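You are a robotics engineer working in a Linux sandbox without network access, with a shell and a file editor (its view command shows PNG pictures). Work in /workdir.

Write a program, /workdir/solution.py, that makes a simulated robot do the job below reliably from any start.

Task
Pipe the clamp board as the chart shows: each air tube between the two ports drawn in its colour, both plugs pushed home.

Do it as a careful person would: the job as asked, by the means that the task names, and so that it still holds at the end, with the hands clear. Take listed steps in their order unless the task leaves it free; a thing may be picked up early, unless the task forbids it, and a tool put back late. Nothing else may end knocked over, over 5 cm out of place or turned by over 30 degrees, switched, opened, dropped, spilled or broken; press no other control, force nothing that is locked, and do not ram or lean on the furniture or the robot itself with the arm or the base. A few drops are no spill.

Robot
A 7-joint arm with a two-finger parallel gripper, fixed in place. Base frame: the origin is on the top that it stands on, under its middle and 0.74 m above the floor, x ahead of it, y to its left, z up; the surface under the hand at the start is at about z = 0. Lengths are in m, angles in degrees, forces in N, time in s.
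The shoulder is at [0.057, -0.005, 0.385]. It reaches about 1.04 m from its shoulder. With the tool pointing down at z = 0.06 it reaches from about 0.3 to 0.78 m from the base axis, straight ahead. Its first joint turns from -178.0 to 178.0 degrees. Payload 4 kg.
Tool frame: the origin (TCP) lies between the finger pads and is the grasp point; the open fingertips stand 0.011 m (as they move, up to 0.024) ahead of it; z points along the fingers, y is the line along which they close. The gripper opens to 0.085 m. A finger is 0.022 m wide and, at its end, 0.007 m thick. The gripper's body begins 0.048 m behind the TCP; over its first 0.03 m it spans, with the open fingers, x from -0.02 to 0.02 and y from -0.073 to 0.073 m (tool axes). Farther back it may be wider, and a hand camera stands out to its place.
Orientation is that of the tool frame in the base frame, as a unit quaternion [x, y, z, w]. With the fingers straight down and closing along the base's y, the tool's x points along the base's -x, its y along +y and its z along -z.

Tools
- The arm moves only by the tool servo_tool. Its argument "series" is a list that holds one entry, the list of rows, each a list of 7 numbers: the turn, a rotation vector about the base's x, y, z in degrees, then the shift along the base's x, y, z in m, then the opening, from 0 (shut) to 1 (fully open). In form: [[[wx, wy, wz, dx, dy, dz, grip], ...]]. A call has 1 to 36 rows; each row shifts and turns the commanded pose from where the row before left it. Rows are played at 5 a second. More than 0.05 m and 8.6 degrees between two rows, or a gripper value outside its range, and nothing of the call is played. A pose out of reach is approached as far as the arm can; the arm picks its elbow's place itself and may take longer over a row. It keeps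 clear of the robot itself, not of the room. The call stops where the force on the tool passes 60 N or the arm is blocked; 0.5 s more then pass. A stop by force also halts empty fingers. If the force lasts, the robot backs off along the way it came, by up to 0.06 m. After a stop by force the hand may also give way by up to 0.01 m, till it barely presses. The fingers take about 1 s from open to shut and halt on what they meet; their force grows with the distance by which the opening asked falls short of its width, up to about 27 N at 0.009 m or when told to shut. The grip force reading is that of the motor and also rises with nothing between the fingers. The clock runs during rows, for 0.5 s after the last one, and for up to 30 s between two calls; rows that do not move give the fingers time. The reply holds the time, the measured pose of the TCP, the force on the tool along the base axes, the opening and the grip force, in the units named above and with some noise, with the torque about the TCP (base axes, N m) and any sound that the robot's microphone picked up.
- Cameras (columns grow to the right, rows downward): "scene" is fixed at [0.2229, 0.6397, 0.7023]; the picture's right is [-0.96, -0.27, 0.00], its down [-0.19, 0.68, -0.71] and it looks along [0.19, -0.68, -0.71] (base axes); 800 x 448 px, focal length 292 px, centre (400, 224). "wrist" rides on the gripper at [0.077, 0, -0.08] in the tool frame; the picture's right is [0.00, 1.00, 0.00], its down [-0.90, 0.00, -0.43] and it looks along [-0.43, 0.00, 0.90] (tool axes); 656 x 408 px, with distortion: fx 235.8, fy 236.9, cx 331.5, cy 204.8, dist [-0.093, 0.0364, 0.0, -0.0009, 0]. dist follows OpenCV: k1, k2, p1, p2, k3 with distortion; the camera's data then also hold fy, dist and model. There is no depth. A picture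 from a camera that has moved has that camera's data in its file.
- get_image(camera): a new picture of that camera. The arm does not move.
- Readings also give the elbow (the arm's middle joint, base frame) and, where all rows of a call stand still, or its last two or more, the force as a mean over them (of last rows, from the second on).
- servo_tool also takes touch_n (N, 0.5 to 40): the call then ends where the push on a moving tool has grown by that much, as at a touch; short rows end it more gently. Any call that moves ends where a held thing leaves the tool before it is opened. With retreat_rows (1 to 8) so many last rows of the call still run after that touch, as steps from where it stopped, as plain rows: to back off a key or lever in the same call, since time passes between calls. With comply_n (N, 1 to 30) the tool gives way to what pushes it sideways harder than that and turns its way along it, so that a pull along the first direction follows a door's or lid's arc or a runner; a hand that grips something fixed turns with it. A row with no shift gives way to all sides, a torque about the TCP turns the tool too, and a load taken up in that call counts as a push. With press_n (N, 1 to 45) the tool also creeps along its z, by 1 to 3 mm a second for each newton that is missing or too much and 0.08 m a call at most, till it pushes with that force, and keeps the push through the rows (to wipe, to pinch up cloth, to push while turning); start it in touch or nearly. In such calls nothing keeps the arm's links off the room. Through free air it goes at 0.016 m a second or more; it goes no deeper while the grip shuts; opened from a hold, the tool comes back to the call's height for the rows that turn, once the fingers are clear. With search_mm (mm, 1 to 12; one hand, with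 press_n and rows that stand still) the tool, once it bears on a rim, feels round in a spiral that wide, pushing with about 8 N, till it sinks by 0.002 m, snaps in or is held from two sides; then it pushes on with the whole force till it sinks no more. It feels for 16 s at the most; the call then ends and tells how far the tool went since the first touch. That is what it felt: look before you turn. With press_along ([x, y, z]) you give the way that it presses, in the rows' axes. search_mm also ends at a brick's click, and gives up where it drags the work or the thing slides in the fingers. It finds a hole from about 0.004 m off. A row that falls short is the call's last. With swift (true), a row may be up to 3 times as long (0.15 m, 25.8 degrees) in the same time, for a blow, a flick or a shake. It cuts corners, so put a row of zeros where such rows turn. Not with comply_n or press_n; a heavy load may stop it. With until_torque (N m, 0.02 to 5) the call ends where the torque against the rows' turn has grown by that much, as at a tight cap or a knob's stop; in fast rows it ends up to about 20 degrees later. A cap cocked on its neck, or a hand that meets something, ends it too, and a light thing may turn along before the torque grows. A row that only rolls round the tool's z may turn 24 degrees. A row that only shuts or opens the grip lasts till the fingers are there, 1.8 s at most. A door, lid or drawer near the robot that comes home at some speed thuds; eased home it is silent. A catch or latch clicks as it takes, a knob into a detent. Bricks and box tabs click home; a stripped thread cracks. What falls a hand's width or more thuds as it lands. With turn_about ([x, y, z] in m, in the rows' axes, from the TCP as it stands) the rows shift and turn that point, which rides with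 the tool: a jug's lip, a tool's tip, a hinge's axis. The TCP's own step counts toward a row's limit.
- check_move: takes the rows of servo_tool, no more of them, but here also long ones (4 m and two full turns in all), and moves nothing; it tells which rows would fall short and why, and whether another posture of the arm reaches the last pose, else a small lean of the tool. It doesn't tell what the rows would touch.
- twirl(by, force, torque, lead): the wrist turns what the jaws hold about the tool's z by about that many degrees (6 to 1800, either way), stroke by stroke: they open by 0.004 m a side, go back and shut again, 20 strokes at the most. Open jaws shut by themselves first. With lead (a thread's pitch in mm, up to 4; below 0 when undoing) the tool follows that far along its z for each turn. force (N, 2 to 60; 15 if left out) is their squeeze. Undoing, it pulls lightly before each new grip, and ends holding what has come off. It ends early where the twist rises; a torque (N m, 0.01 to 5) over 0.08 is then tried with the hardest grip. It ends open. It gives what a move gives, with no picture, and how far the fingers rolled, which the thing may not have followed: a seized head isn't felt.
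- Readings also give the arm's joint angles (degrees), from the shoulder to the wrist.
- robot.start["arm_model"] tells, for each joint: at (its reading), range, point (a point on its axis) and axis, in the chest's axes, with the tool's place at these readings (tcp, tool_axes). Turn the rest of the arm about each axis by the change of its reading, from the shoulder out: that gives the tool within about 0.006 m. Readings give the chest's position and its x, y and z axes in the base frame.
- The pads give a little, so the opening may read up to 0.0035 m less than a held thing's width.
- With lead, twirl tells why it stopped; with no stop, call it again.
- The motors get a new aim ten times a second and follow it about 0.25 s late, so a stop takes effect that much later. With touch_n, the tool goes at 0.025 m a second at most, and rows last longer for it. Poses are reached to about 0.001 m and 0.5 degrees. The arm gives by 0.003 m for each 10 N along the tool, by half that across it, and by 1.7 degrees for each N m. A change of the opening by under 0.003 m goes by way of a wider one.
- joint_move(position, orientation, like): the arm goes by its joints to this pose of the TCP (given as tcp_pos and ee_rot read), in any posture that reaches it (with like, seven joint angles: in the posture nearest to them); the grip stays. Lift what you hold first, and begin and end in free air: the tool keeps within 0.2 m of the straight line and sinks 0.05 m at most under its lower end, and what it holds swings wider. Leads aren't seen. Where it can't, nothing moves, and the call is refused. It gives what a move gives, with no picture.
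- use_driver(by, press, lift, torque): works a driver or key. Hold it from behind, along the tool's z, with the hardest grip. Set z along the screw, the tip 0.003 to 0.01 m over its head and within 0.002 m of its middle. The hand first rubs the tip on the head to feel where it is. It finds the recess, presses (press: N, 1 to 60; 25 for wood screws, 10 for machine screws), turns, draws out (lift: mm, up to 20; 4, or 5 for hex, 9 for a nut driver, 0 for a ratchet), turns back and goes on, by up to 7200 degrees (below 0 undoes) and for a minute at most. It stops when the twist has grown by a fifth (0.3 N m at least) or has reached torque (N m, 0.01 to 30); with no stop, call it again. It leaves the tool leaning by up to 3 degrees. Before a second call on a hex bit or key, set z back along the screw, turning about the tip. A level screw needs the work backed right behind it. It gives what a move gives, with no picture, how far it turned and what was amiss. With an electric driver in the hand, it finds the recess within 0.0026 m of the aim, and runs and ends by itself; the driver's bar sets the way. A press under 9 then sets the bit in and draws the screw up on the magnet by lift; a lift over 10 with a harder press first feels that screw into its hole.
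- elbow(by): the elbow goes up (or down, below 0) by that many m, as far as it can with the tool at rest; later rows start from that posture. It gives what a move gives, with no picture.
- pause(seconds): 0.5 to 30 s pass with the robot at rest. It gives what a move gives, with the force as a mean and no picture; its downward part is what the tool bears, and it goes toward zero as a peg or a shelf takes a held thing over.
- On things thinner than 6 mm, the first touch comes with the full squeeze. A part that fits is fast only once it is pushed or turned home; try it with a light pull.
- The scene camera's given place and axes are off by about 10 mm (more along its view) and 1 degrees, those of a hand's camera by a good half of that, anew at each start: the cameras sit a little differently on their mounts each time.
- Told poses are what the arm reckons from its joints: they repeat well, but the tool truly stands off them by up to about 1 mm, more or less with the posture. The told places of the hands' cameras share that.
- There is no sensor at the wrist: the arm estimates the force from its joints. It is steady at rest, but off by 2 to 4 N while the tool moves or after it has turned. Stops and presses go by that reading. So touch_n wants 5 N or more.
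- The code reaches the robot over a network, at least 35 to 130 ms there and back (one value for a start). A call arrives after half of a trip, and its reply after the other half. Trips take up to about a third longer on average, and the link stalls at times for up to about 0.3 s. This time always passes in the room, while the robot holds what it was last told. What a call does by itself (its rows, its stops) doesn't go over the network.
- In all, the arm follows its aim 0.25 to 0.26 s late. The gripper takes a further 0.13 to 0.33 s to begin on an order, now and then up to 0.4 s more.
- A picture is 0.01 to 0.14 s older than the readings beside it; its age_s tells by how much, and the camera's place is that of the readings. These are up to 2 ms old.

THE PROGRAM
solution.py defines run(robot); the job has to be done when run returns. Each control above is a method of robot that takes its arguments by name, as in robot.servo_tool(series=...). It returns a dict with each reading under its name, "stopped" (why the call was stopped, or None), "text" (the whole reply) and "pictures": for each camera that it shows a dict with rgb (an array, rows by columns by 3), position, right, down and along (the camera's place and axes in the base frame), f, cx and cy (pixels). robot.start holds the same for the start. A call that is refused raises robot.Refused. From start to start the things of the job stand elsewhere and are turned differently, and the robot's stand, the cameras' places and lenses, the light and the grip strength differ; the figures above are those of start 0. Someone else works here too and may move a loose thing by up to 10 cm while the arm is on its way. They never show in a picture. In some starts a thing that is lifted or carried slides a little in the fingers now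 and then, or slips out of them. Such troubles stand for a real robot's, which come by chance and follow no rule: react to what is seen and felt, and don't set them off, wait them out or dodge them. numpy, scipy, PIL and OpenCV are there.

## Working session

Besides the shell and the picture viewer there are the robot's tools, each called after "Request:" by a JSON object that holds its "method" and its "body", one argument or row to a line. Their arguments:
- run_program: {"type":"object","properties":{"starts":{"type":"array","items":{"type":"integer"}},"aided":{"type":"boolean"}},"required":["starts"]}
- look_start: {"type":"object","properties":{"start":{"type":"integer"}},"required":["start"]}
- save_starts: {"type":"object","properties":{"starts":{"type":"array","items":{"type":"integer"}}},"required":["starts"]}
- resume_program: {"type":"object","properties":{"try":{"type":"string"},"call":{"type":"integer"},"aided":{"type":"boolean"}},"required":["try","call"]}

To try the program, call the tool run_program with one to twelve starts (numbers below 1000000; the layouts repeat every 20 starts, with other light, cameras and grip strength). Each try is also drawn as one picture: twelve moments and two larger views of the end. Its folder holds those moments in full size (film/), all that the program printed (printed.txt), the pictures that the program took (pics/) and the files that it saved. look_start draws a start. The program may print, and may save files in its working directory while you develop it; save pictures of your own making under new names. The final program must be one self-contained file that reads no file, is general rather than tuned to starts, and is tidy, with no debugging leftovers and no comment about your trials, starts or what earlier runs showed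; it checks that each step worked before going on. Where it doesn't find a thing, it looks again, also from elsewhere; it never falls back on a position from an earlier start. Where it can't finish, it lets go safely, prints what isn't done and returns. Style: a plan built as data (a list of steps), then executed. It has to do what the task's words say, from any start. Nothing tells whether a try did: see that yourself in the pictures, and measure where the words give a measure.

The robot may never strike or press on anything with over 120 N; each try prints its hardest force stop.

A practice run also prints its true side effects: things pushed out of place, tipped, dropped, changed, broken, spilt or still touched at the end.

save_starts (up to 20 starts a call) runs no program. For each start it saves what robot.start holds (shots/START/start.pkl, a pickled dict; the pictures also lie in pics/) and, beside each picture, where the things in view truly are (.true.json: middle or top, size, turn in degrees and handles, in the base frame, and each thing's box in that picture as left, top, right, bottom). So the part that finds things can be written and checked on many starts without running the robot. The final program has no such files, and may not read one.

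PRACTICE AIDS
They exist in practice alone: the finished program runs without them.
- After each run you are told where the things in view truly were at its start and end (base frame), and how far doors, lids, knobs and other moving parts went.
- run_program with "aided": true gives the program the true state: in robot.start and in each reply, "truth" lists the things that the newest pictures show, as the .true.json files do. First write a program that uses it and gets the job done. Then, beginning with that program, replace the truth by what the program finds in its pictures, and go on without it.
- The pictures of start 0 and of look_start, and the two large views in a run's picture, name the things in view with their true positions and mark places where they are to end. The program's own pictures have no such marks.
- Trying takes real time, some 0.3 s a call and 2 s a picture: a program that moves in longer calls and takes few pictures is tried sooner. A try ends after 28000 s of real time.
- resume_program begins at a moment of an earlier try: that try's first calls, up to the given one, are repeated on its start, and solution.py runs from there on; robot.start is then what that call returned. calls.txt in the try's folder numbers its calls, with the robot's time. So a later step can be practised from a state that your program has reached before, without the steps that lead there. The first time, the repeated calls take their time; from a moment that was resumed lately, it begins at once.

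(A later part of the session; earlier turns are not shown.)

View /workdir/v/z.png

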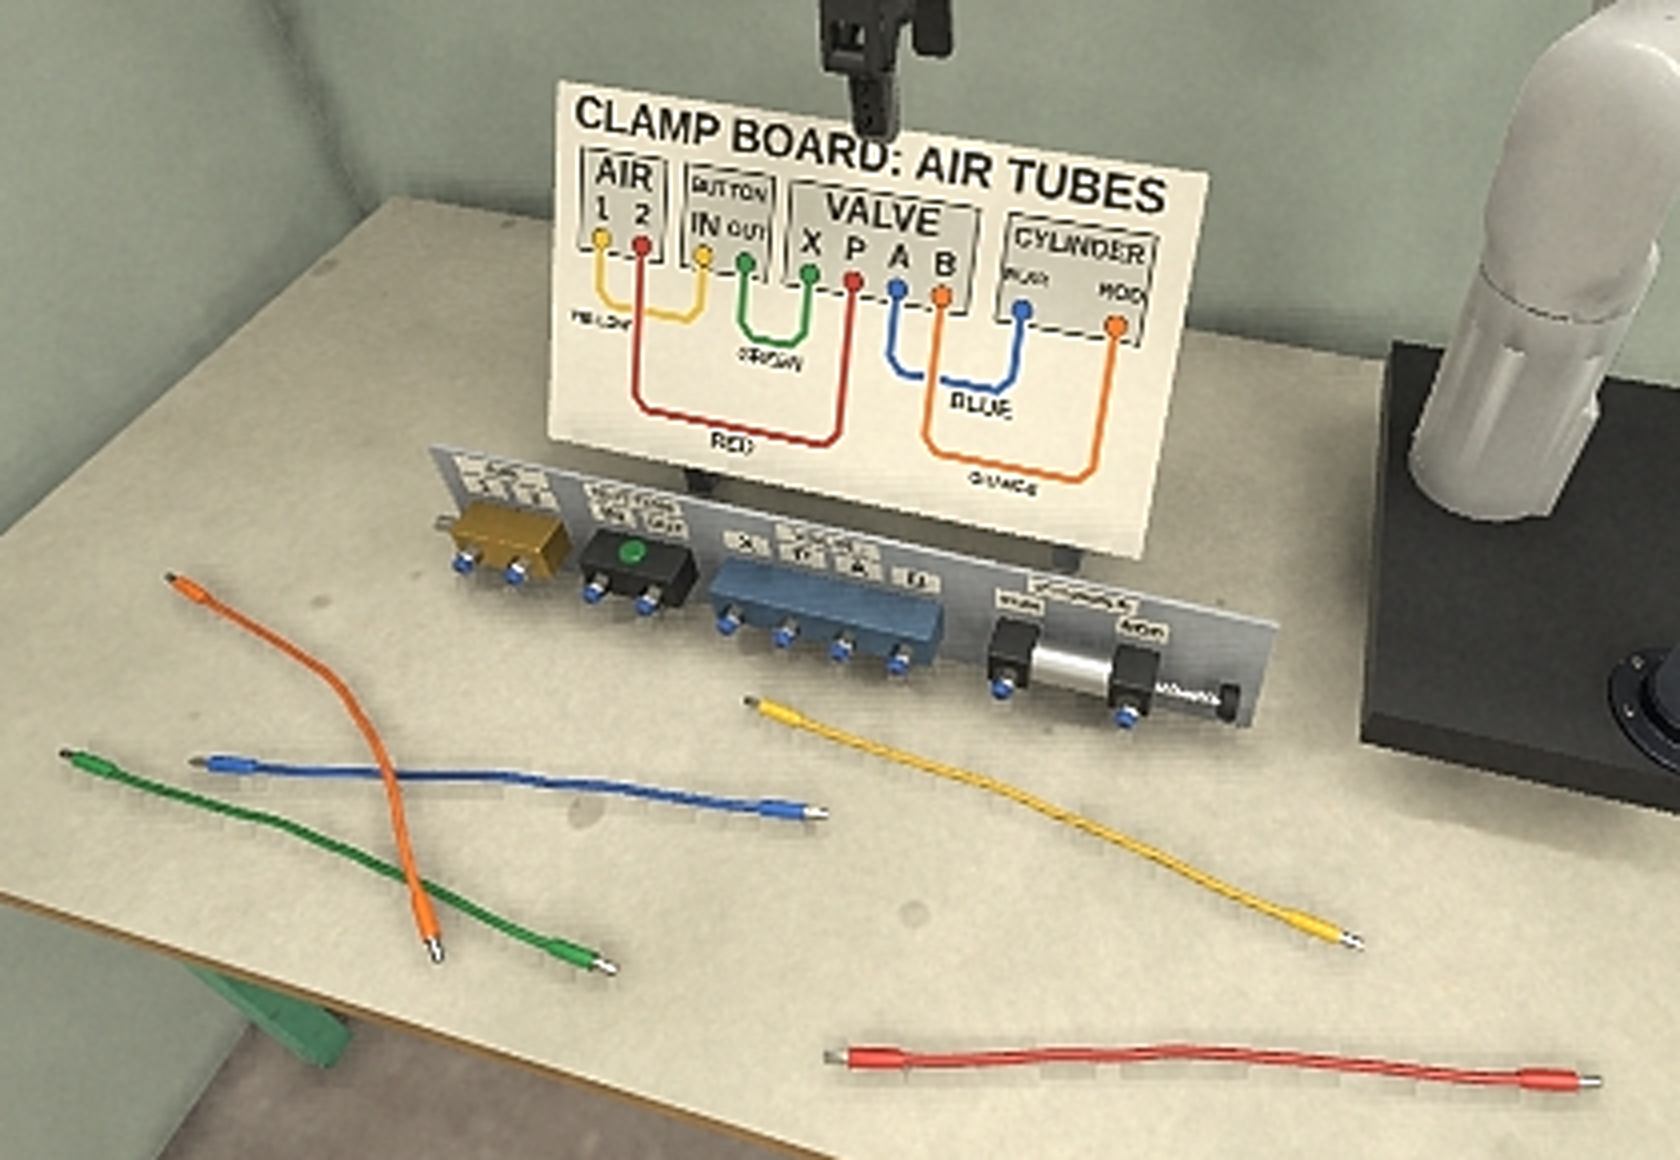

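View /workdir/v/scene0.png

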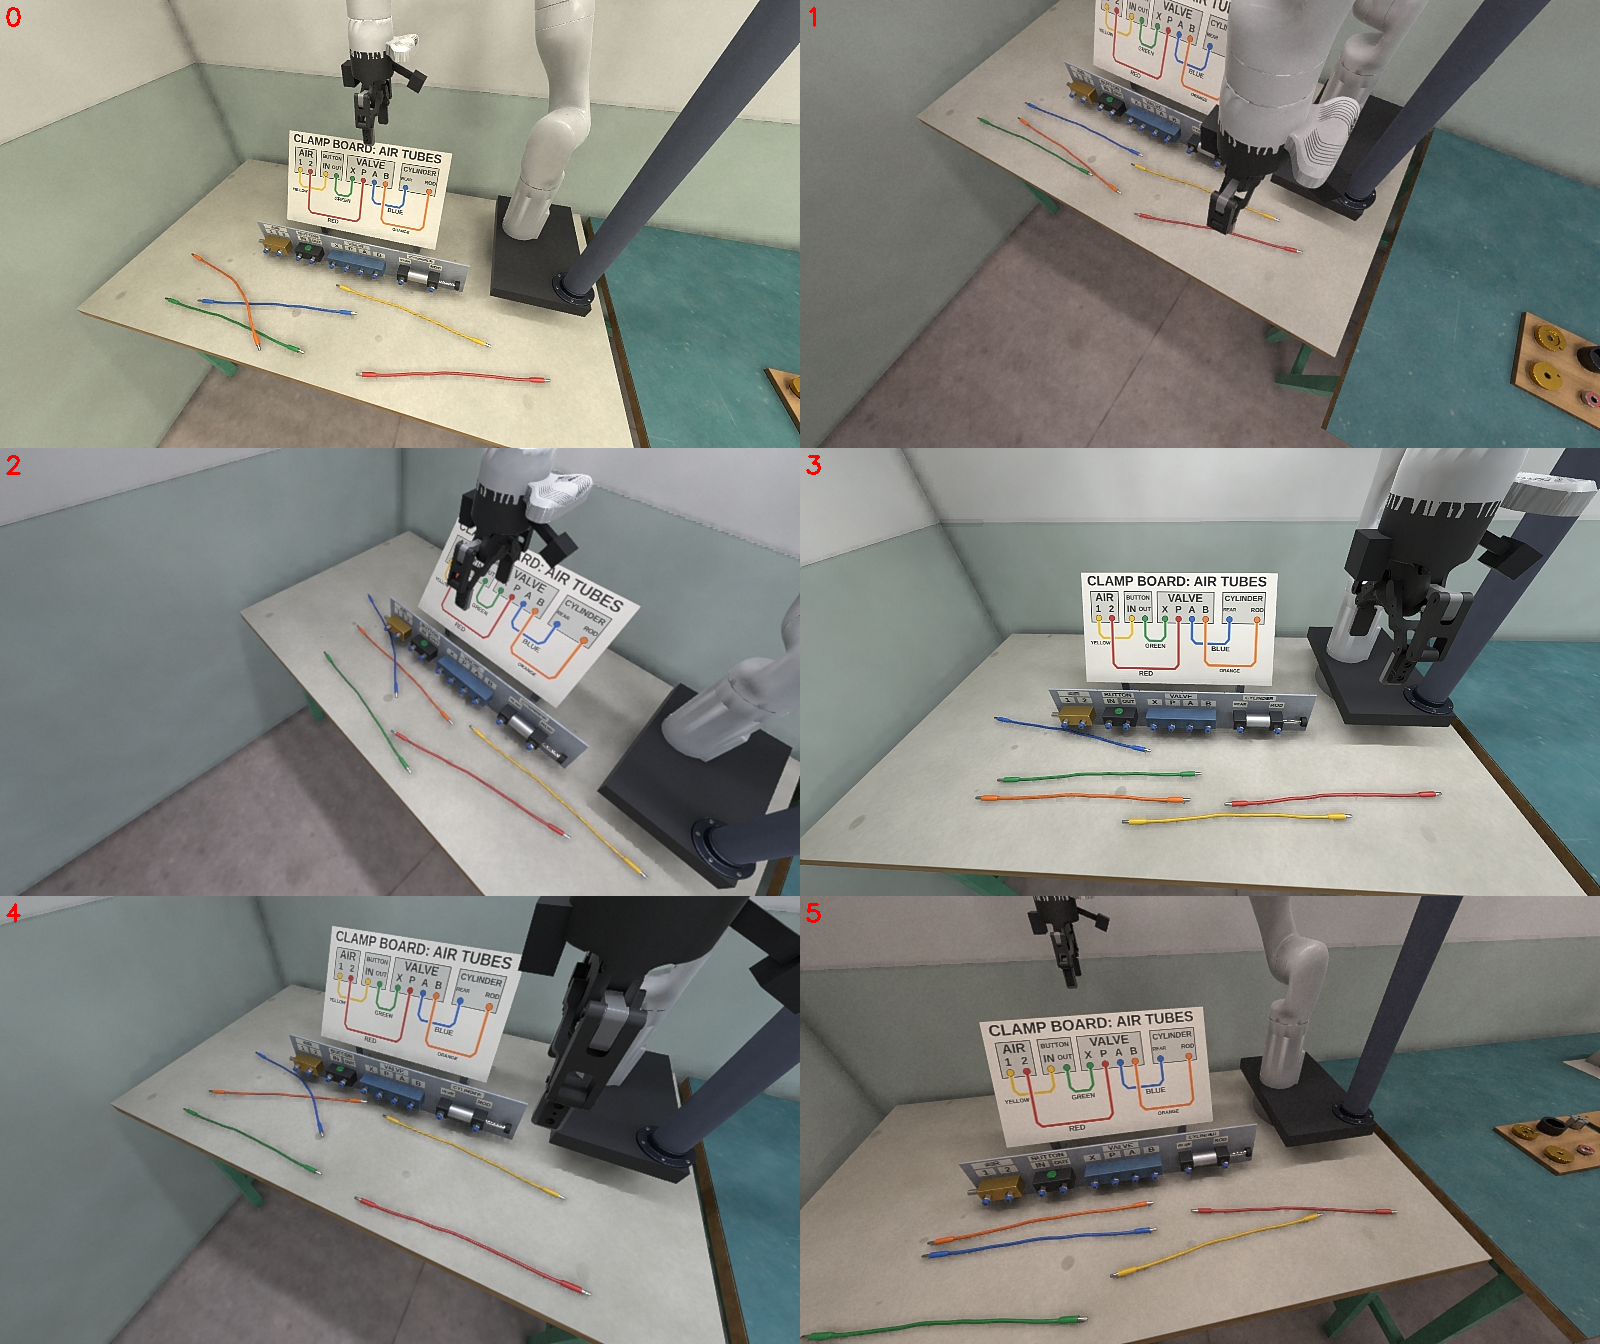

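View /workdir/v/scene6.png

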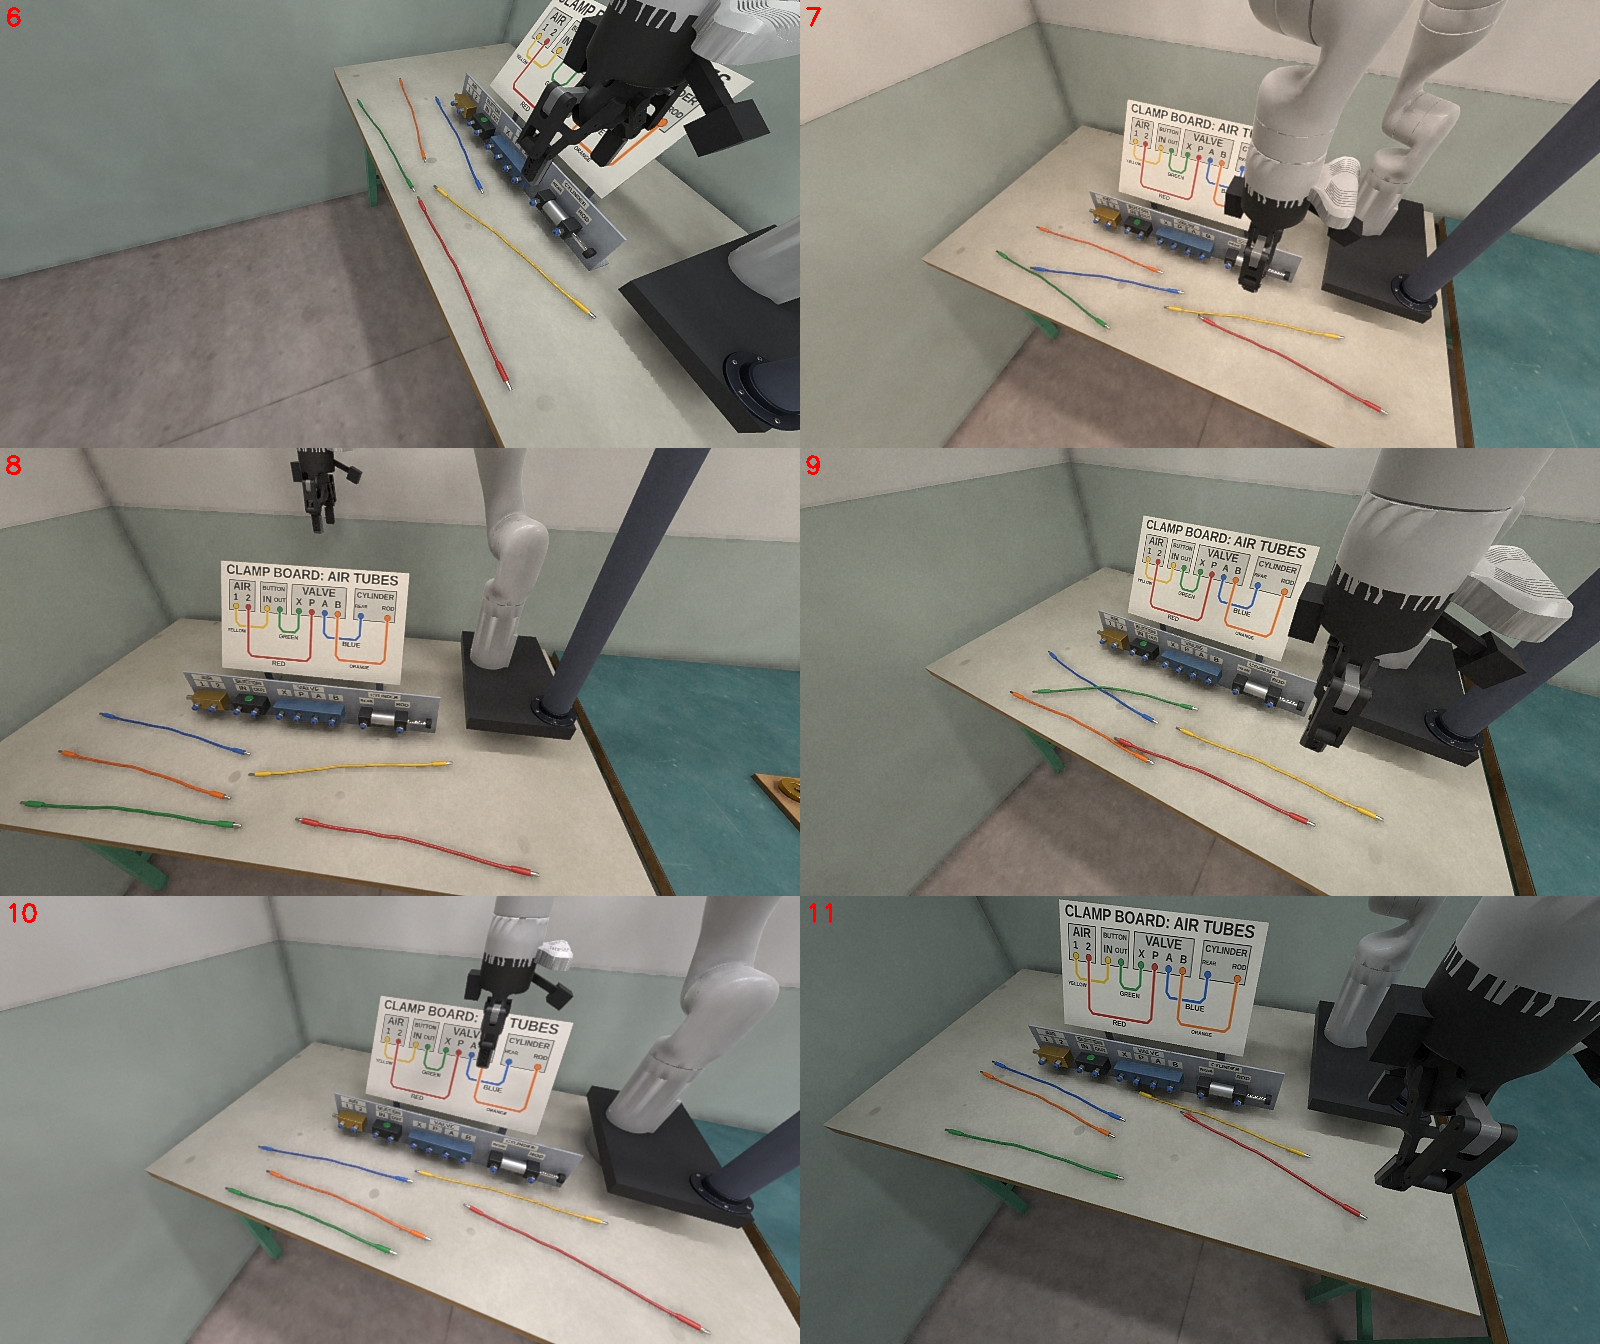

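View /workdir/v/scene12.png

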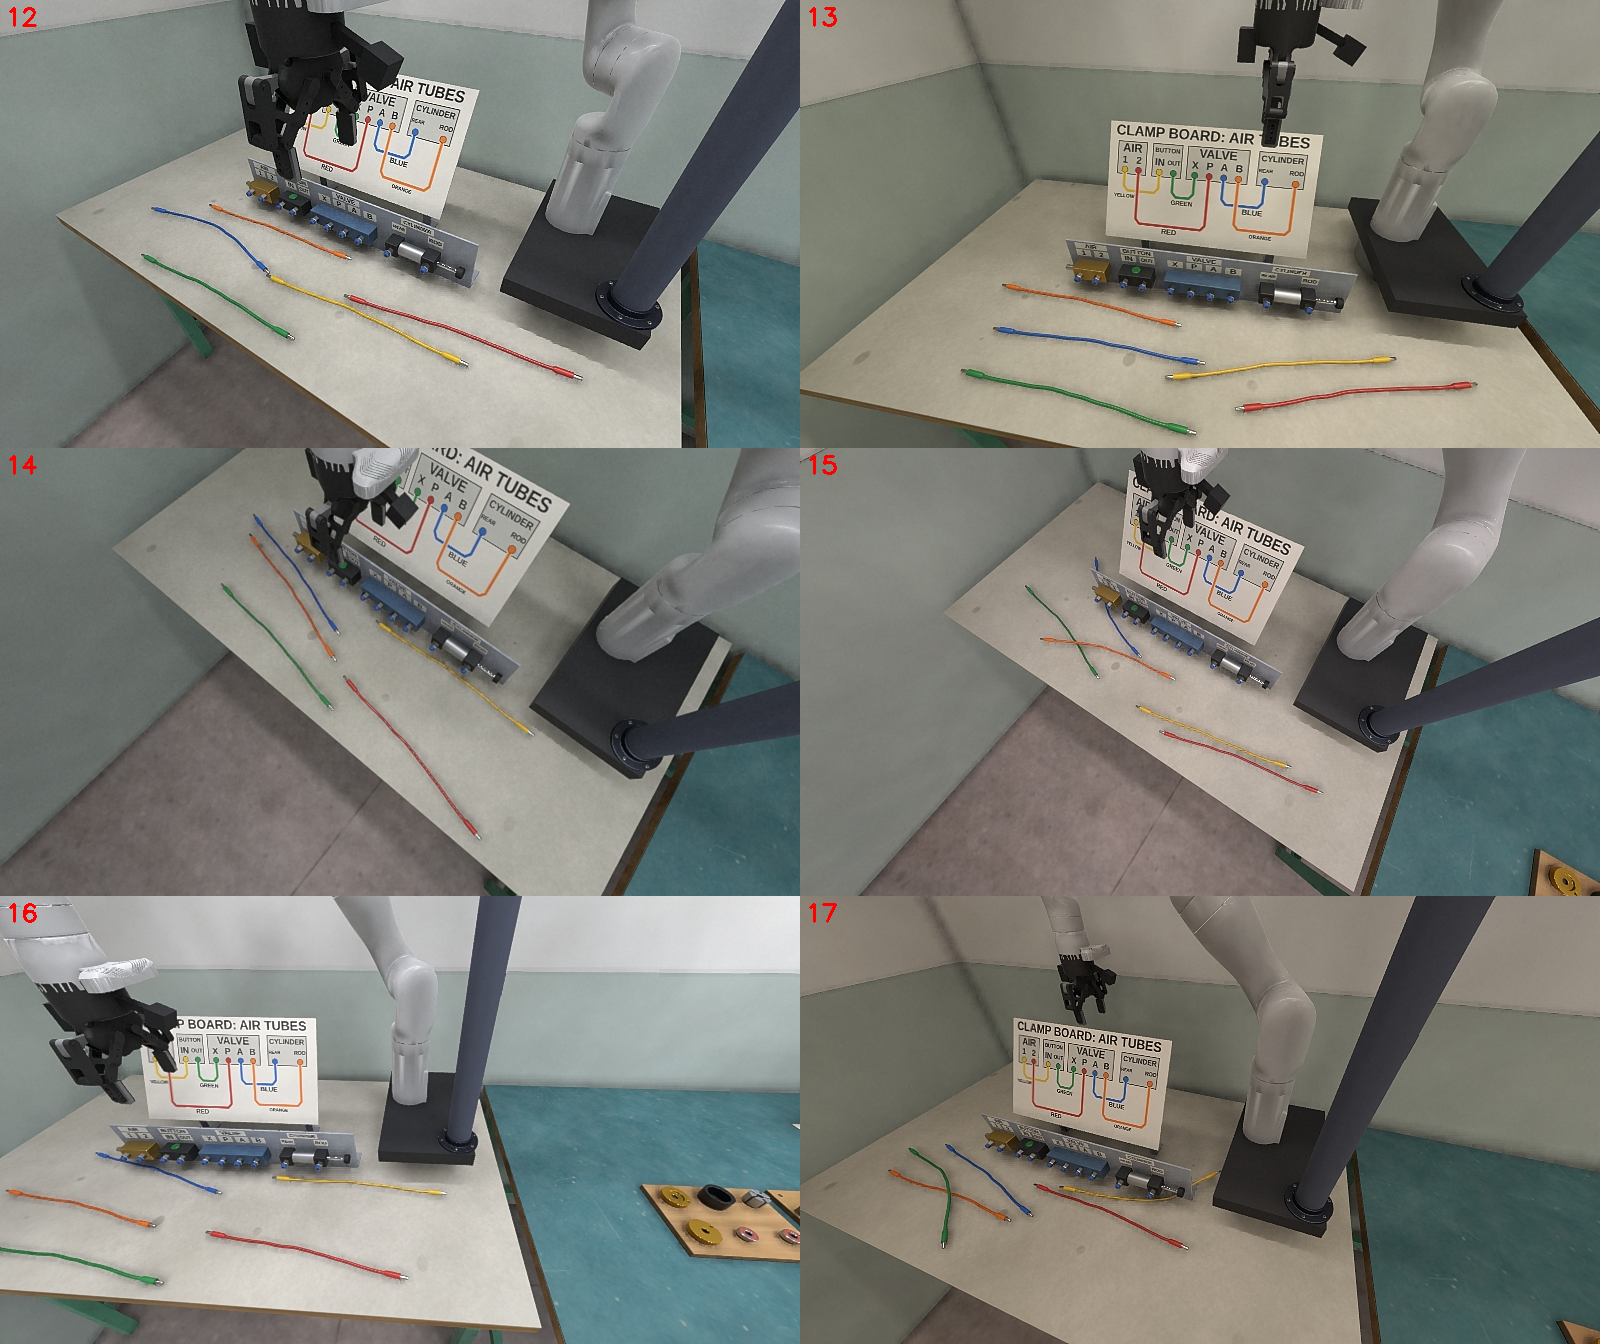

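```bash
cd /workdir; python3 -c "
import json,pickle,numpy as np
for s in range(20):
    d=pickle.load(open(f'shots/{s}/start.pkl','rb'))
    t=json.load(open(f'shots/{s}/pics/000_scene.true.json'))['things']
    w=d['pictures']['wrist']; sc=d['pictures']['scene']
    print(s,d['tcp_pos'],d['ee_rot'],d['chest position'],'wf',w['f'],w['rgb'].shape,np.round(w['position']-d['tcp_pos'],3),w['along'],w['dist'][:2],'sc',sc['position'],sc['f'])
    o=[]
    for x in t:
        if 'plug' in x['name']: o.append(x['name'][0]+'(%.2f,%.2f,%.3f)'%tuple(x['centre']))
        elif 'air tube' not in x['name']: print(x)
    print('    ',' '.join(o))
"; pip list 2>/dev/null | head -50; which gcc g++ cc
```

```text
0 [0.4244, 0.1033, 0.3976] [0.0, 1.0, 0.0, 0.0] [0.0, -0.0001, 0.3847] wf 235.8 (408, 656, 3) [-0.077 -0.     0.08 ] [ 4.297e-01  5.000e-04 -9.030e-01] [-0.093   0.0364] sc [0.2229 0.6397 0.7023] 291.7
     g(0.91,0.41,0.005) g(0.53,0.43,0.005) r(0.36,0.44,0.005) r(-0.01,0.35,0.005) o(0.95,0.27,0.005) o(0.63,0.44,0.006) y(0.49,0.25,0.005) y(0.12,0.31,0.005) b(0.82,0.39,0.005) b(0.45,0.32,0.005)
1 [0.11, 0.4464, 0.3525] [0.0, 1.0, 0.0, 0.0] [-0.0001, -0.0, 0.3848] wf 235.8 (408, 656, 3) [-0.077  0.     0.08 ] [ 0.4324 -0.0011 -0.9018] [-0.093   0.0364] sc [0.0531 0.6445 0.6992] 318.5
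     g(0.94,0.40,0.005) g(0.56,0.39,0.005) r(0.36,0.42,0.005) r(-0.00,0.32,0.005) o(0.83,0.35,0.005) o(0.46,0.40,0.005) y(0.45,0.31,0.005) y(0.08,0.27,0.005) b(0.86,0.29,0.005) b(0.48,0.27,0.005)
2 [0.4344, 0.2751, 0.391] [-0.003, 1.0, -0.001, 0.0] [0.0, -0.0001, 0.3848] wf 235.8 (408, 656, 3) [-0.077 -0.001  0.08 ] [ 4.306e-01  3.000e-04 -9.026e-01] [-0.093   0.0364] sc [0.2266 0.6441 0.7006] 326.2
     g(0.79,0.39,0.005) g(0.42,0.44,0.005) r(0.48,0.40,0.005) r(0.12,0.30,0.005) o(0.81,0.26,0.005) o(0.44,0.28,0.005) y(0.37,0.26,0.005) y(-0.01,0.25,0.005) b(0.91,0.15,0.005) b(0.58,0.32,0.005)
3 [0.2199, 0.358, 0.3588] [0.0, 1.0, 0.0, 0.0] [-0.0001, -0.0002, 0.3846] wf 235.8 (408, 656, 3) [-0.077  0.     0.081] [ 0.4312  0.0016 -0.9022] [-0.093   0.0364] sc [0.4006 0.6384 0.5433] 291.2
     g(0.81,0.34,0.005) g(0.44,0.31,0.005) r(0.35,0.36,0.005) r(-0.02,0.33,0.005) o(0.83,0.37,0.005) o(0.46,0.36,0.005) y(0.54,0.41,0.005) y(0.17,0.38,0.005) b(0.92,0.18,0.005) b(0.56,0.25,0.005)
4 [0.1929, 0.4173, 0.3687] [0.0, 1.0, 0.0, -0.001] [-0.0001, 0.0, 0.3848] wf 235.8 (408, 656, 3) [-0.077 -0.     0.081] [ 4.294e-01  1.000e-04 -9.031e-01] [-0.093   0.0364] sc [0.2241 0.641  0.5415] 296.0
     g(0.91,0.43,0.005) g(0.54,0.43,0.005) r(0.40,0.45,0.005) r(0.03,0.43,0.005) o(0.91,0.35,0.005) o(0.55,0.22,0.005) y(0.45,0.24,0.005) y(0.08,0.28,0.005) b(0.91,0.18,0.005) b(0.58,0.34,0.005)
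5 [0.5308, -0.1165, 0.3521] [-0.001, 1.0, 0.0, 0.0] [0.0001, 0.0001, 0.3848] wf 235.8 (408, 656, 3) [-0.077 -0.     0.08 ] [ 4.303e-01  8.000e-04 -9.026e-01] [-0.093   0.0364] sc [0.3977 0.6387 0.5432] 305.6
     g(0.93,0.39,0.005) g(0.56,0.45,0.005) r(0.33,0.29,0.005) r(-0.04,0.37,0.005) o(0.81,0.26,0.005) o(0.44,0.26,0.005) y(0.48,0.39,0.005) y(0.11,0.35,0.005) b(0.81,0.29,0.005) b(0.44,0.32,0.005)
6 [0.219, 0.384, 0.3115] [0.0, 1.0, 0.0, 0.0] [0.0, 0.0001, 0.3849] wf 235.8 (408, 656, 3) [-0.077 -0.     0.08 ] [ 0.4308  0.0017 -0.9025] [-0.093   0.0364] sc [0.0585 0.6471 0.5408] 295.4
     g(0.88,0.46,0.005) g(0.51,0.44,0.005) r(0.45,0.43,0.005) r(0.07,0.44,0.005) o(0.59,0.37,0.005) y(0.47,0.38,0.005) y(0.12,0.24,0.005) b(0.82,0.23,0.005) b(0.45,0.28,0.005)
7 [0.2574, 0.381, 0.3417] [0.0, 1.0, 0.0, 0.0] [0.0, 0.0001, 0.3847] wf 235.8 (408, 656, 3) [-0.077 -0.     0.08 ] [ 4.304e-01  3.000e-04 -9.026e-01] [-0.093   0.0364] sc [0.2238 0.6408 0.7015] 310.3
     g(0.93,0.40,0.005) g(0.56,0.46,0.005) r(0.34,0.36,0.005) r(-0.03,0.40,0.005) o(0.89,0.28,0.005) o(0.52,0.28,0.005) y(0.43,0.36,0.005) y(0.06,0.28,0.005) b(0.81,0.40,0.005) b(0.44,0.32,0.005)
8 [0.4905, -0.1071, 0.3767] [0.0, 1.0, 0.0, 0.001] [0.0, 0.0001, 0.3848] wf 235.8 (408, 656, 3) [-0.077 -0.     0.08 ] [ 4.316e-01  7.000e-04 -9.021e-01] [-0.093   0.0364] sc [0.2217 0.6384 0.5434] 297.0
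     g(0.91,0.45,0.005) g(0.53,0.44,0.005) r(0.40,0.42,0.005) r(0.03,0.45,0.005) o(0.95,0.35,0.005) o(0.58,0.39,0.005) y(0.53,0.34,0.005) y(0.16,0.26,0.005) b(0.96,0.24,0.005) b(0.59,0.29,0.005)
9 [0.1953, 0.4104, 0.2934] [0.0, 1.0, 0.0, 0.0] [0.0002, 0.0, 0.3848] wf 235.8 (408, 656, 3) [-0.077  0.     0.08 ] [ 0.4319  0.0012 -0.902 ] [-0.093   0.0364] sc [0.2249 0.6405 0.5423] 272.6
     g(0.78,0.41,0.005) g(0.43,0.28,0.005) r(0.51,0.43,0.005) r(0.14,0.41,0.005) o(0.82,0.44,0.005) o(0.45,0.44,0.005) y(0.41,0.34,0.005) y(0.03,0.34,0.005) b(0.86,0.30,0.005) b(0.49,0.35,0.005)
10 [0.4172, 0.1783, 0.3073] [0.0, 1.0, 0.0, 0.0] [-0.0, -0.0002, 0.3848] wf 235.8 (408, 656, 3) [-0.077  0.     0.08 ] [ 0.4293 -0.0011 -0.9031] [-0.093   0.0364] sc [0.4039 0.6397 0.5427] 268.1
     g(0.88,0.46,0.005) g(0.50,0.46,0.005) r(0.36,0.31,0.005) r(-0.01,0.39,0.005) o(0.82,0.39,0.005) o(0.45,0.41,0.005) y(0.49,0.26,0.005) y(0.12,0.24,0.005) b(0.90,0.33,0.005) b(0.53,0.29,0.005)
11 [0.1068, 0.4472, 0.3168] [0.0, 1.0, 0.0, 0.0] [0.0, -0.0001, 0.385] wf 235.8 (408, 656, 3) [-0.077  0.     0.08 ] [ 4.309e-01  6.000e-04 -9.024e-01] [-0.093   0.0364] sc [0.2224 0.6413 0.5408] 299.6
     g(0.83,0.43,0.005) g(0.46,0.43,0.005) r(0.36,0.25,0.005) r(0.01,0.38,0.005) o(0.88,0.26,0.005) o(0.52,0.34,0.005) y(0.48,0.22,0.005) y(0.11,0.28,0.005) b(0.88,0.22,0.005) b(0.51,0.30,0.005)
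12 [0.3165, 0.3815, 0.3499] [0.0, 1.0, 0.0, 0.0] [-0.0001, -0.0, 0.3847] wf 235.8 (408, 656, 3) [-0.077 -0.     0.081] [ 0.4293 -0.0014 -0.9031] [-0.093   0.0364] sc [0.0562 0.6402 0.5433] 353.9
     g(0.78,0.46,0.005) g(0.41,0.44,0.005) r(0.35,0.32,0.005) r(-0.02,0.26,0.005) o(0.82,0.27,0.005) o(0.44,0.24,0.005) y(0.52,0.36,0.005) y(0.14,0.33,0.005) b(0.93,0.35,0.005) b(0.56,0.35,0.005)
13 [0.381, 0.1719, 0.3782] [-0.001, 1.0, 0.0, 0.0] [0.0, 0.0001, 0.3848] wf 235.8 (408, 656, 3) [-0.077  0.     0.08 ] [ 4.308e-01  3.000e-04 -9.025e-01] [-0.093   0.0364] sc [0.4019 0.6382 0.5437] 305.4
     g(0.83,0.42,0.005) g(0.46,0.45,0.005) r(0.36,0.40,0.005) r(0.00,0.30,0.005) o(0.89,0.23,0.005) o(0.52,0.27,0.005) y(0.48,0.37,0.005) y(0.12,0.28,0.005) b(0.84,0.34,0.005) b(0.46,0.34,0.005)
14 [0.4853, 0.2533, 0.2972] [-0.001, 1.0, 0.0, 0.001] [-0.0, 0.0, 0.3847] wf 235.8 (408, 656, 3) [-0.077  0.     0.08 ] [ 0.4306  0.0014 -0.9025] [-0.093   0.0364] sc [0.2232 0.4959 0.6987] 348.4
     g(0.81,0.39,0.005) g(0.45,0.45,0.005) r(0.44,0.38,0.005) r(0.07,0.45,0.005) o(0.87,0.25,0.005) o(0.51,0.36,0.005) y(0.47,0.23,0.005) y(0.09,0.23,0.005) b(0.91,0.20,0.005) b(0.55,0.31,0.005)
15 [0.4784, 0.1569, 0.3412] [0.0, 1.0, 0.0, 0.0] [-0.0, 0.0, 0.3848] wf 235.8 (408, 656, 3) [-0.077 -0.     0.08 ] [ 4.288e-01 -5.000e-04 -9.034e-01] [-0.093   0.0364] sc [0.2233 0.4949 0.699 ] 278.3
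     g(0.97,0.29,0.005) g(0.61,0.40,0.005) r(0.35,0.43,0.005) r(-0.02,0.35,0.005) o(0.79,0.39,0.006) o(0.44,0.30,0.005) y(0.44,0.41,0.005) y(0.07,0.34,0.005) b(0.87,0.09,0.005) b(0.55,0.28,0.005)
16 [0.4643, 0.283, 0.3105] [-0.001, 1.0, 0.001, 0.001] [0.0001, -0.0001, 0.3848] wf 235.8 (408, 656, 3) [-0.078 -0.     0.08 ] [ 4.306e-01  7.000e-04 -9.025e-01] [-0.093   0.0364] sc [0.0507 0.6385 0.5432] 277.2
     g(0.87,0.42,0.005) g(0.50,0.46,0.005) r(0.44,0.37,0.005) r(0.07,0.43,0.005) o(0.96,0.30,0.005) o(0.59,0.36,0.005) y(0.36,0.23,0.005) y(-0.01,0.25,0.005) b(0.86,0.18,0.005) b(0.50,0.27,0.005)
17 [0.5706, -0.1076, 0.2929] [-0.001, 1.0, 0.0, 0.001] [-0.0, 0.0001, 0.3849] wf 235.8 (408, 656, 3) [-0.077 -0.001  0.08 ] [ 0.4298  0.0013 -0.903 ] [-0.093   0.0364] sc [0.0543 0.4873 0.5409] 268.1
     g(0.97,0.28,0.005) g(0.64,0.43,0.005) r(0.54,0.26,0.005) r(0.17,0.29,0.005) o(0.94,0.35,0.005) o(0.56,0.36,0.005) y(0.48,0.25,0.005) y(0.15,0.11,0.026) b(0.89,0.24,0.005) b(0.53,0.33,0.005)
18 [0.4174, 0.2085, 0.2946] [0.0, 1.0, 0.0, 0.0] [0.0001, -0.0, 0.3847] wf 235.8 (408, 656, 3) [-0.077  0.     0.081] [ 0.43    0.0016 -0.9028] [-0.093   0.0364] sc [0.0607 0.6442 0.6907] 305.5
     g(0.90,0.46,0.005) g(0.53,0.45,0.005) r(0.36,0.32,0.005) r(-0.01,0.38,0.005) o(0.84,0.26,0.005) o(0.46,0.27,0.005) y(0.46,0.41,0.005) y(0.12,0.27,0.005) b(0.83,0.39,0.005) b(0.46,0.34,0.005)
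19 [0.1151, 0.4795, 0.3414] [0.0, 1.0, 0.0, 0.0] [-0.0, 0.0001, 0.3848] wf 235.8 (408, 656, 3) [-0.077 -0.     0.08 ] [ 0.4313 -0.0011 -0.9022] [-0.093   0.0364] sc [0.3969 0.6457 0.6987] 293.9
     g(0.88,0.46,0.005) g(0.50,0.44,0.005) r(0.54,0.24,0.005) r(0.21,0.41,0.005) o(0.90,0.40,0.005) o(0.53,0.37,0.005) y(0.39,0.33,0.005) y(0.02,0.36,0.005) b(0.92,0.24,0.005) b(0.56,0.32,0.005)which: no gcc in (/usr/local/sbin:/usr/local/bin:/usr/sbin:/usr/bin:/sbin:/bin)
which: no g++ in (/usr/local/sbin:/usr/local/bin:/usr/sbin:/usr/bin:/sbin:/bin)
which: no cc in (/usr/local/sbin:/usr/local/bin:/usr/sbin:/usr/bin:/sbin:/bin)
```

Request:
{"method": "look_start", "body": {
  "start": 17
}}

```text
time: 0.0
tcp_pos: [0.5706, -0.1076, 0.2929]
ee_rot: [-0.001, 1.0, 0.0, 0.001]
wrist_force: [0.0, 0.0, 0.0]
moment: [0.0, 0.0, 0.0]
finger_gap: 0.0851
grip_force: 0.0
joint angles: [15.4, 40.3, 49.3, 81.8, -31.1, 72.0, -143.2]
elbow: [0.3281, 0.066, 0.7032]
chest position: [-0.0, 0.0001, 0.3849]
chest axes: [[1.0, 0.0004, 0.0], [-0.0004, 1.0, 0.0], [0.0, 0.0, 1.0]]
pictures: runs/002_start17/pics/000_scene.png, runs/002_start17/pics/000_wrist.png
```

```bash
cd /workdir; python3 -c "
import cv2, numpy as np
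a=cv2.resize(cv2.imread('shots/17/pics/000_scene.png')[200:380,70:470],None,fx=4,fy=4,interpolation=cv2.INTER_CUBIC)
b=cv2.resize(cv2.imread('shots/15/pics/000_scene.png')[80:260,180:580],None,fx=4,fy=4,interpolation=cv2.INTER_CUBIC)
cv2.imwrite('v/z.png',np.vstack([a,b]))
"; cat shots/17/pics/000_scene.true.json | python3 -c "
import json,sys
for t in json.load(sys.stdin)['things']: 
    if 'yellow' in t['name']: print(t)"
```

```text
{'name': 'yellow air tube', 'centre': [0.301, 0.205, 0.007], 'corners': [[0.164, 0.123, 0.024], [0.164, 0.123, 0.024], [0.459, 0.245, 0.005], [0.459, 0.245, 0.005]], 'top_z': 0.024, 'box': [275, 281, 406, 305]}
{'name': 'yellow tube plug', 'centre': [0.479, 0.247, 0.005], 'size': [0.01, 0.01, 0.044], 'yaw': 96.0, 'tilt': 89, 'foot_top_z': [-0.002, 0.012], 'box': [259, 290, 276, 296]}
{'name': 'yellow tube plug', 'centre': [0.15, 0.109, 0.026], 'size': [0.01, 0.01, 0.044], 'yaw': -43.0, 'tilt': 95, 'foot_top_z': [0.017, 0.034], 'box': [405, 274, 421, 284]}
```

View /workdir/v/z.png

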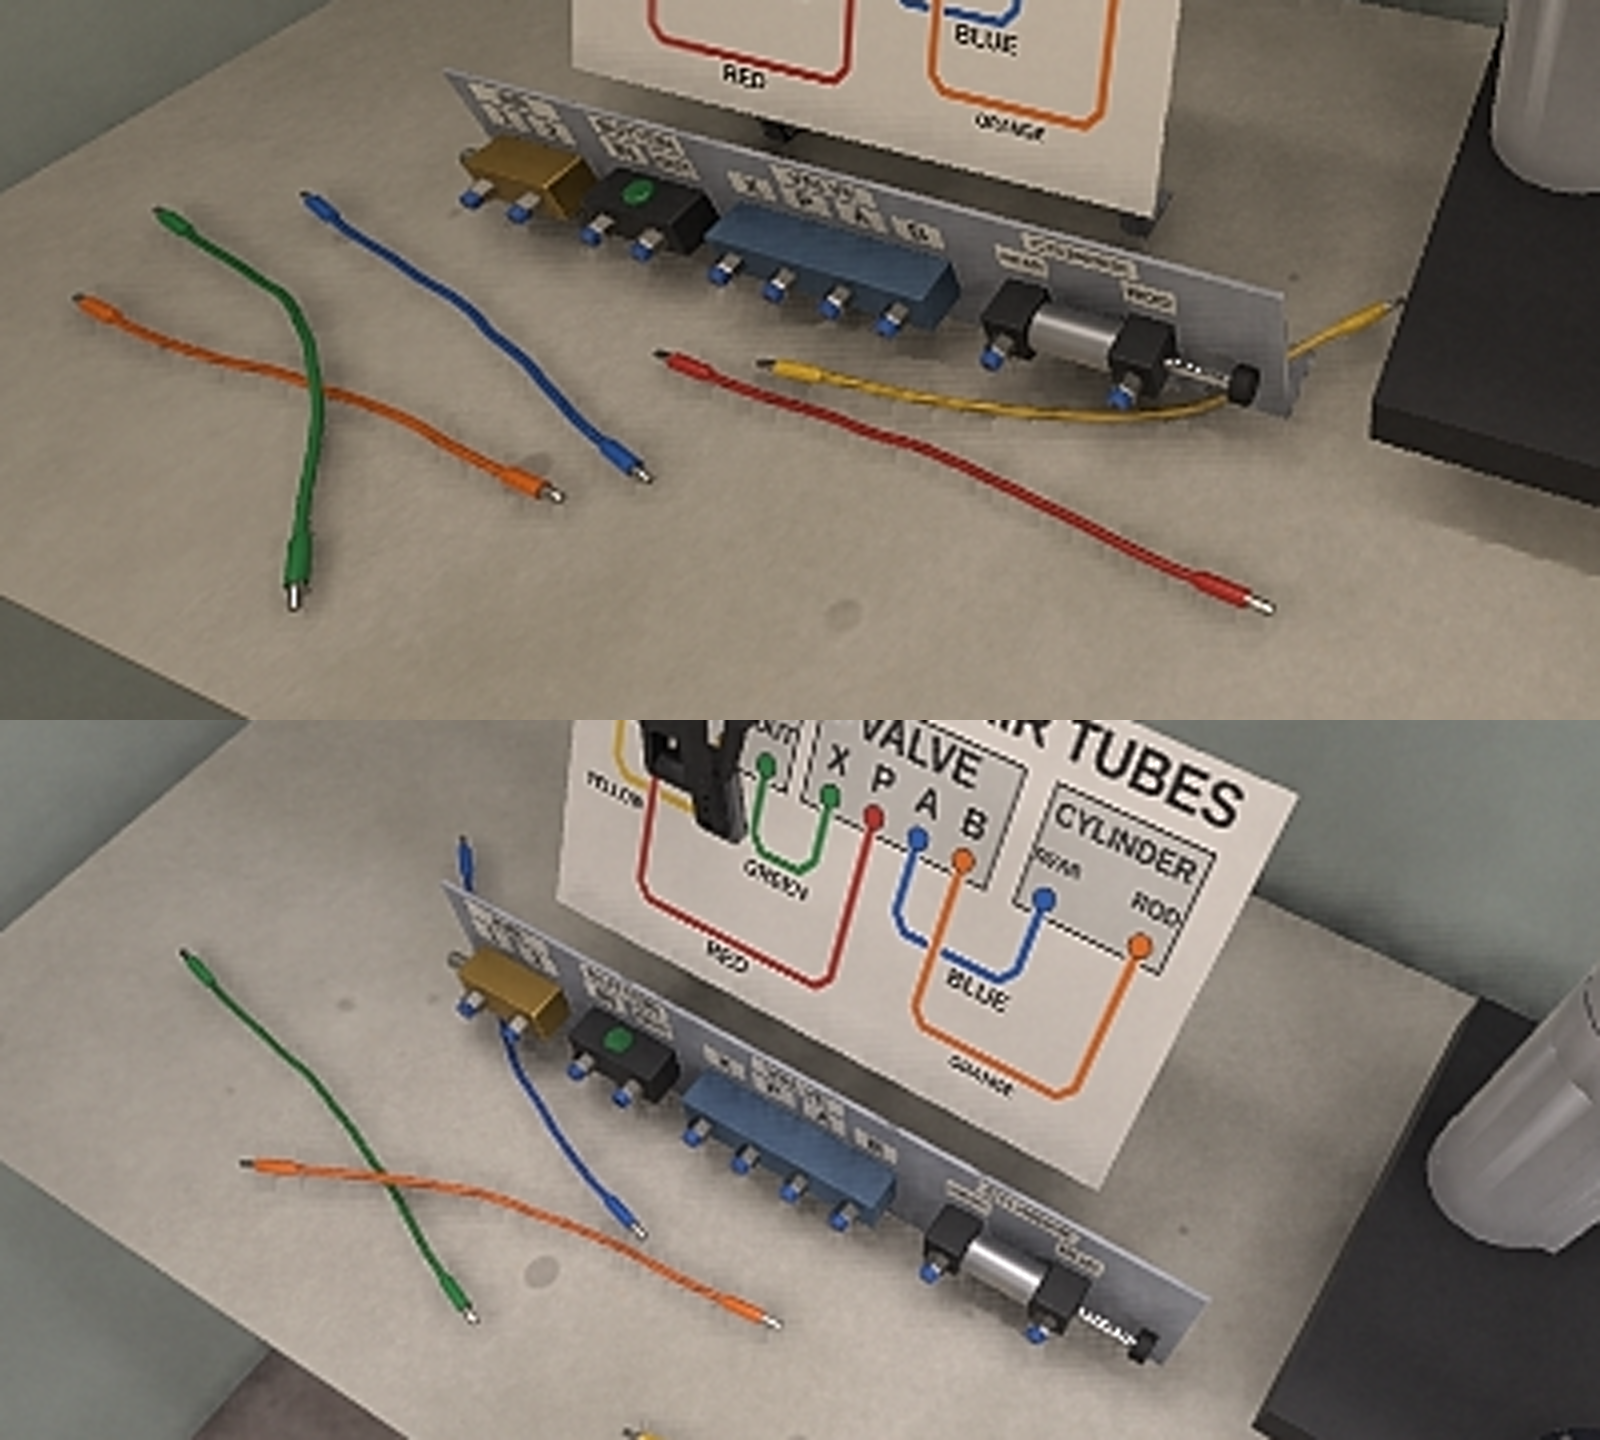

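View /workdir/v/wrist12.png

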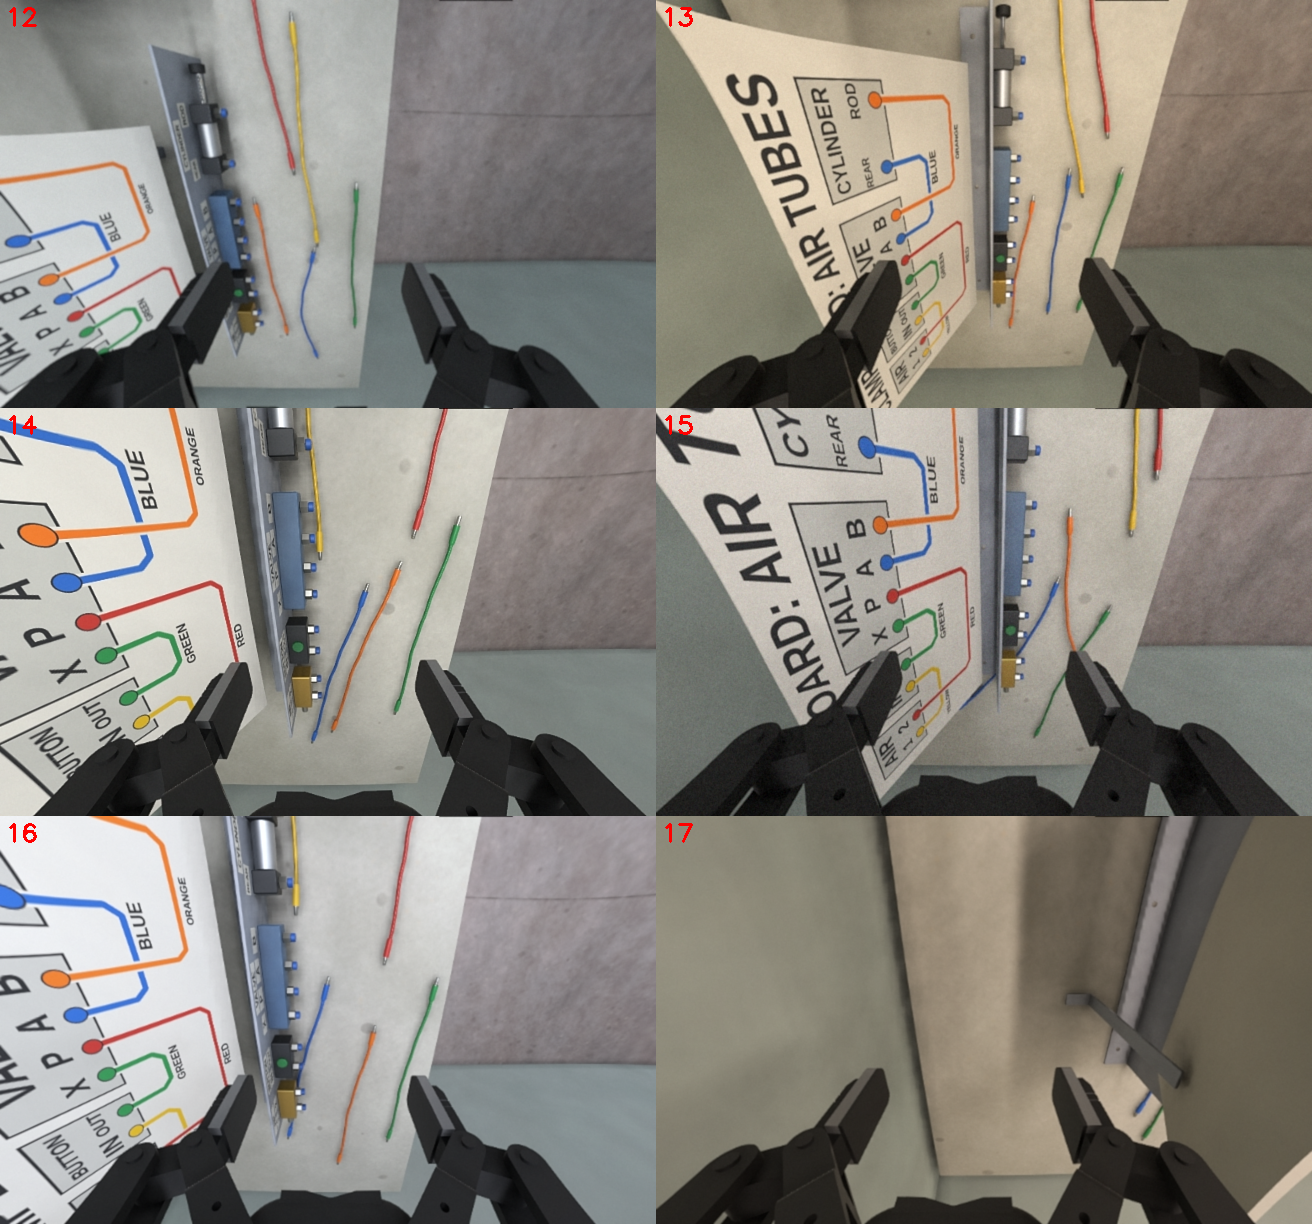

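```bash
cd /workdir; mkdir -p dev; cat > dev/t1.py <<'E'
import pickle,numpy as np
def ray(s,uv):
    c=pickle.load(open(f'shots/{s}/start.pkl','rb'))['pictures']['scene']
    d=c['along']+c['right']*(uv[0]-c['cx'])/c['f']+c['down']*(uv[1]-c['cy'])/c['f']
    return c['position'],d/np.linalg.norm(d)
def tri(rs):
    A=sum(np.eye(3)-np.outer(d,d) for o,d in rs); b=sum((np.eye(3)-np.outer(d,d))@o for o,d in rs)
    p=np.linalg.solve(A,b); return p.round(3),[round(float(np.linalg.norm(np.cross(p-o,d))),3) for o,d in rs]
f0=lambda u,v:(150+u/4,110+v/4); f17=lambda u,v:(70+u/4,200+v/4); f15=lambda u,v:(180+u/4,80+(v-720)/4)
print('port1',tri([ray(0,f0(463,565)),ray(17,f17(470,200)),ray(15,f15(467,1010)),ray(13,(277,280)),ray(5,(183,306))]))
print('port10',tri([ray(0,f0(1125,718)),ray(17,f17(1122,398)),ray(15,f15(1037,1333)),ray(13,(510,312)),ray(5,(423,275))]))
print('plate tl',tri([ray(0,f0(430,446)),ray(17,f17(444,72)),ray(15,f15(443,880)),ray(13,(266,240))]))
print('plate tr',tri([ray(0,f0(1278,624)),ray(17,f17(1284,295)),ray(15,f15(1210,1298)),ray(13,(557,274))]))
print('chart tl',tri([ray(0,f0(558,82)),ray(13,(312,121)),ray(5,(180,126)),ray(17,(214,122))]))
print('chart tr',tri([ray(0,f0(1208,173)),ray(13,(519,136)),ray(5,(402,111)),ray(17,(372,143)),ray(15,f15(1297,797))]))
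print('chart br',tri([ray(0,f0(1141,557)),ray(13,(507,259)),ray(17,f17(1153,215)),ray(15,f15(1098,1188))]))
def onz(r,z): o,d=r; return (o+d*(z-o[2])/d[2]).round(3)
for s,uv in [(0,(79,309)),(1,(118,117)),(4,(113,210)),(7,(122,259)),(9,(126,221)),(12,(57,216)),(16,(541,432)),(1,(535,356))]: print('table',s,onz(ray(s,uv),0))
print('base plate',tri([ray(0,f0(1363,712)),ray(17,f17(1372,400)),ray(12,(502,281)),ray(16,(379,250))]))
print('pole',tri([ray(0,(573,290)),ray(12,(630,303)),ray(16,(458,247)),ray(13,(685,293))]))
E
python3 dev/t1.py
```

```text
port1 (array([0.758, 0.207, 0.019]), [0.009, 0.011, 0.013, 0.005, 0.01])
port10 (array([0.26 , 0.224, 0.041]), [0.01, 0.007, 0.018, 0.018, 0.007])
plate tl (array([0.805, 0.151, 0.075]), [0.01, 0.011, 0.013, 0.006])
plate tr (array([0.18 , 0.186, 0.122]), [0.011, 0.006, 0.019, 0.013])
chart tl (array([ 0.705, -0.   ,  0.307]), [0.016, 0.006, 0.006, 0.02])
chart tr (array([0.271, 0.031, 0.319]), [0.018, 0.006, 0.001, 0.011, 0.016])
chart br (array([0.268, 0.153, 0.116]), [0.011, 0.013, 0.008, 0.019])
table 0 [1.143 0.494 0.   ]
table 1 [1.084 0.472 0.   ]
table 4 [1.095 0.472 0.   ]
table 7 [1.109 0.478 0.   ]
table 9 [1.173 0.505 0.   ]
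table 12 [1.135 0.513 0.   ]
table 16 [-0.168  0.496  0.   ]
table 1 [-0.17   0.483  0.   ]
base plate (array([0.12 , 0.218, 0.108]), [0.004, 0.001, 0.01, 0.007])
pole (array([-0.058,  0.183,  0.11 ]), [0.012, 0.007, 0.009, 0.011])
```

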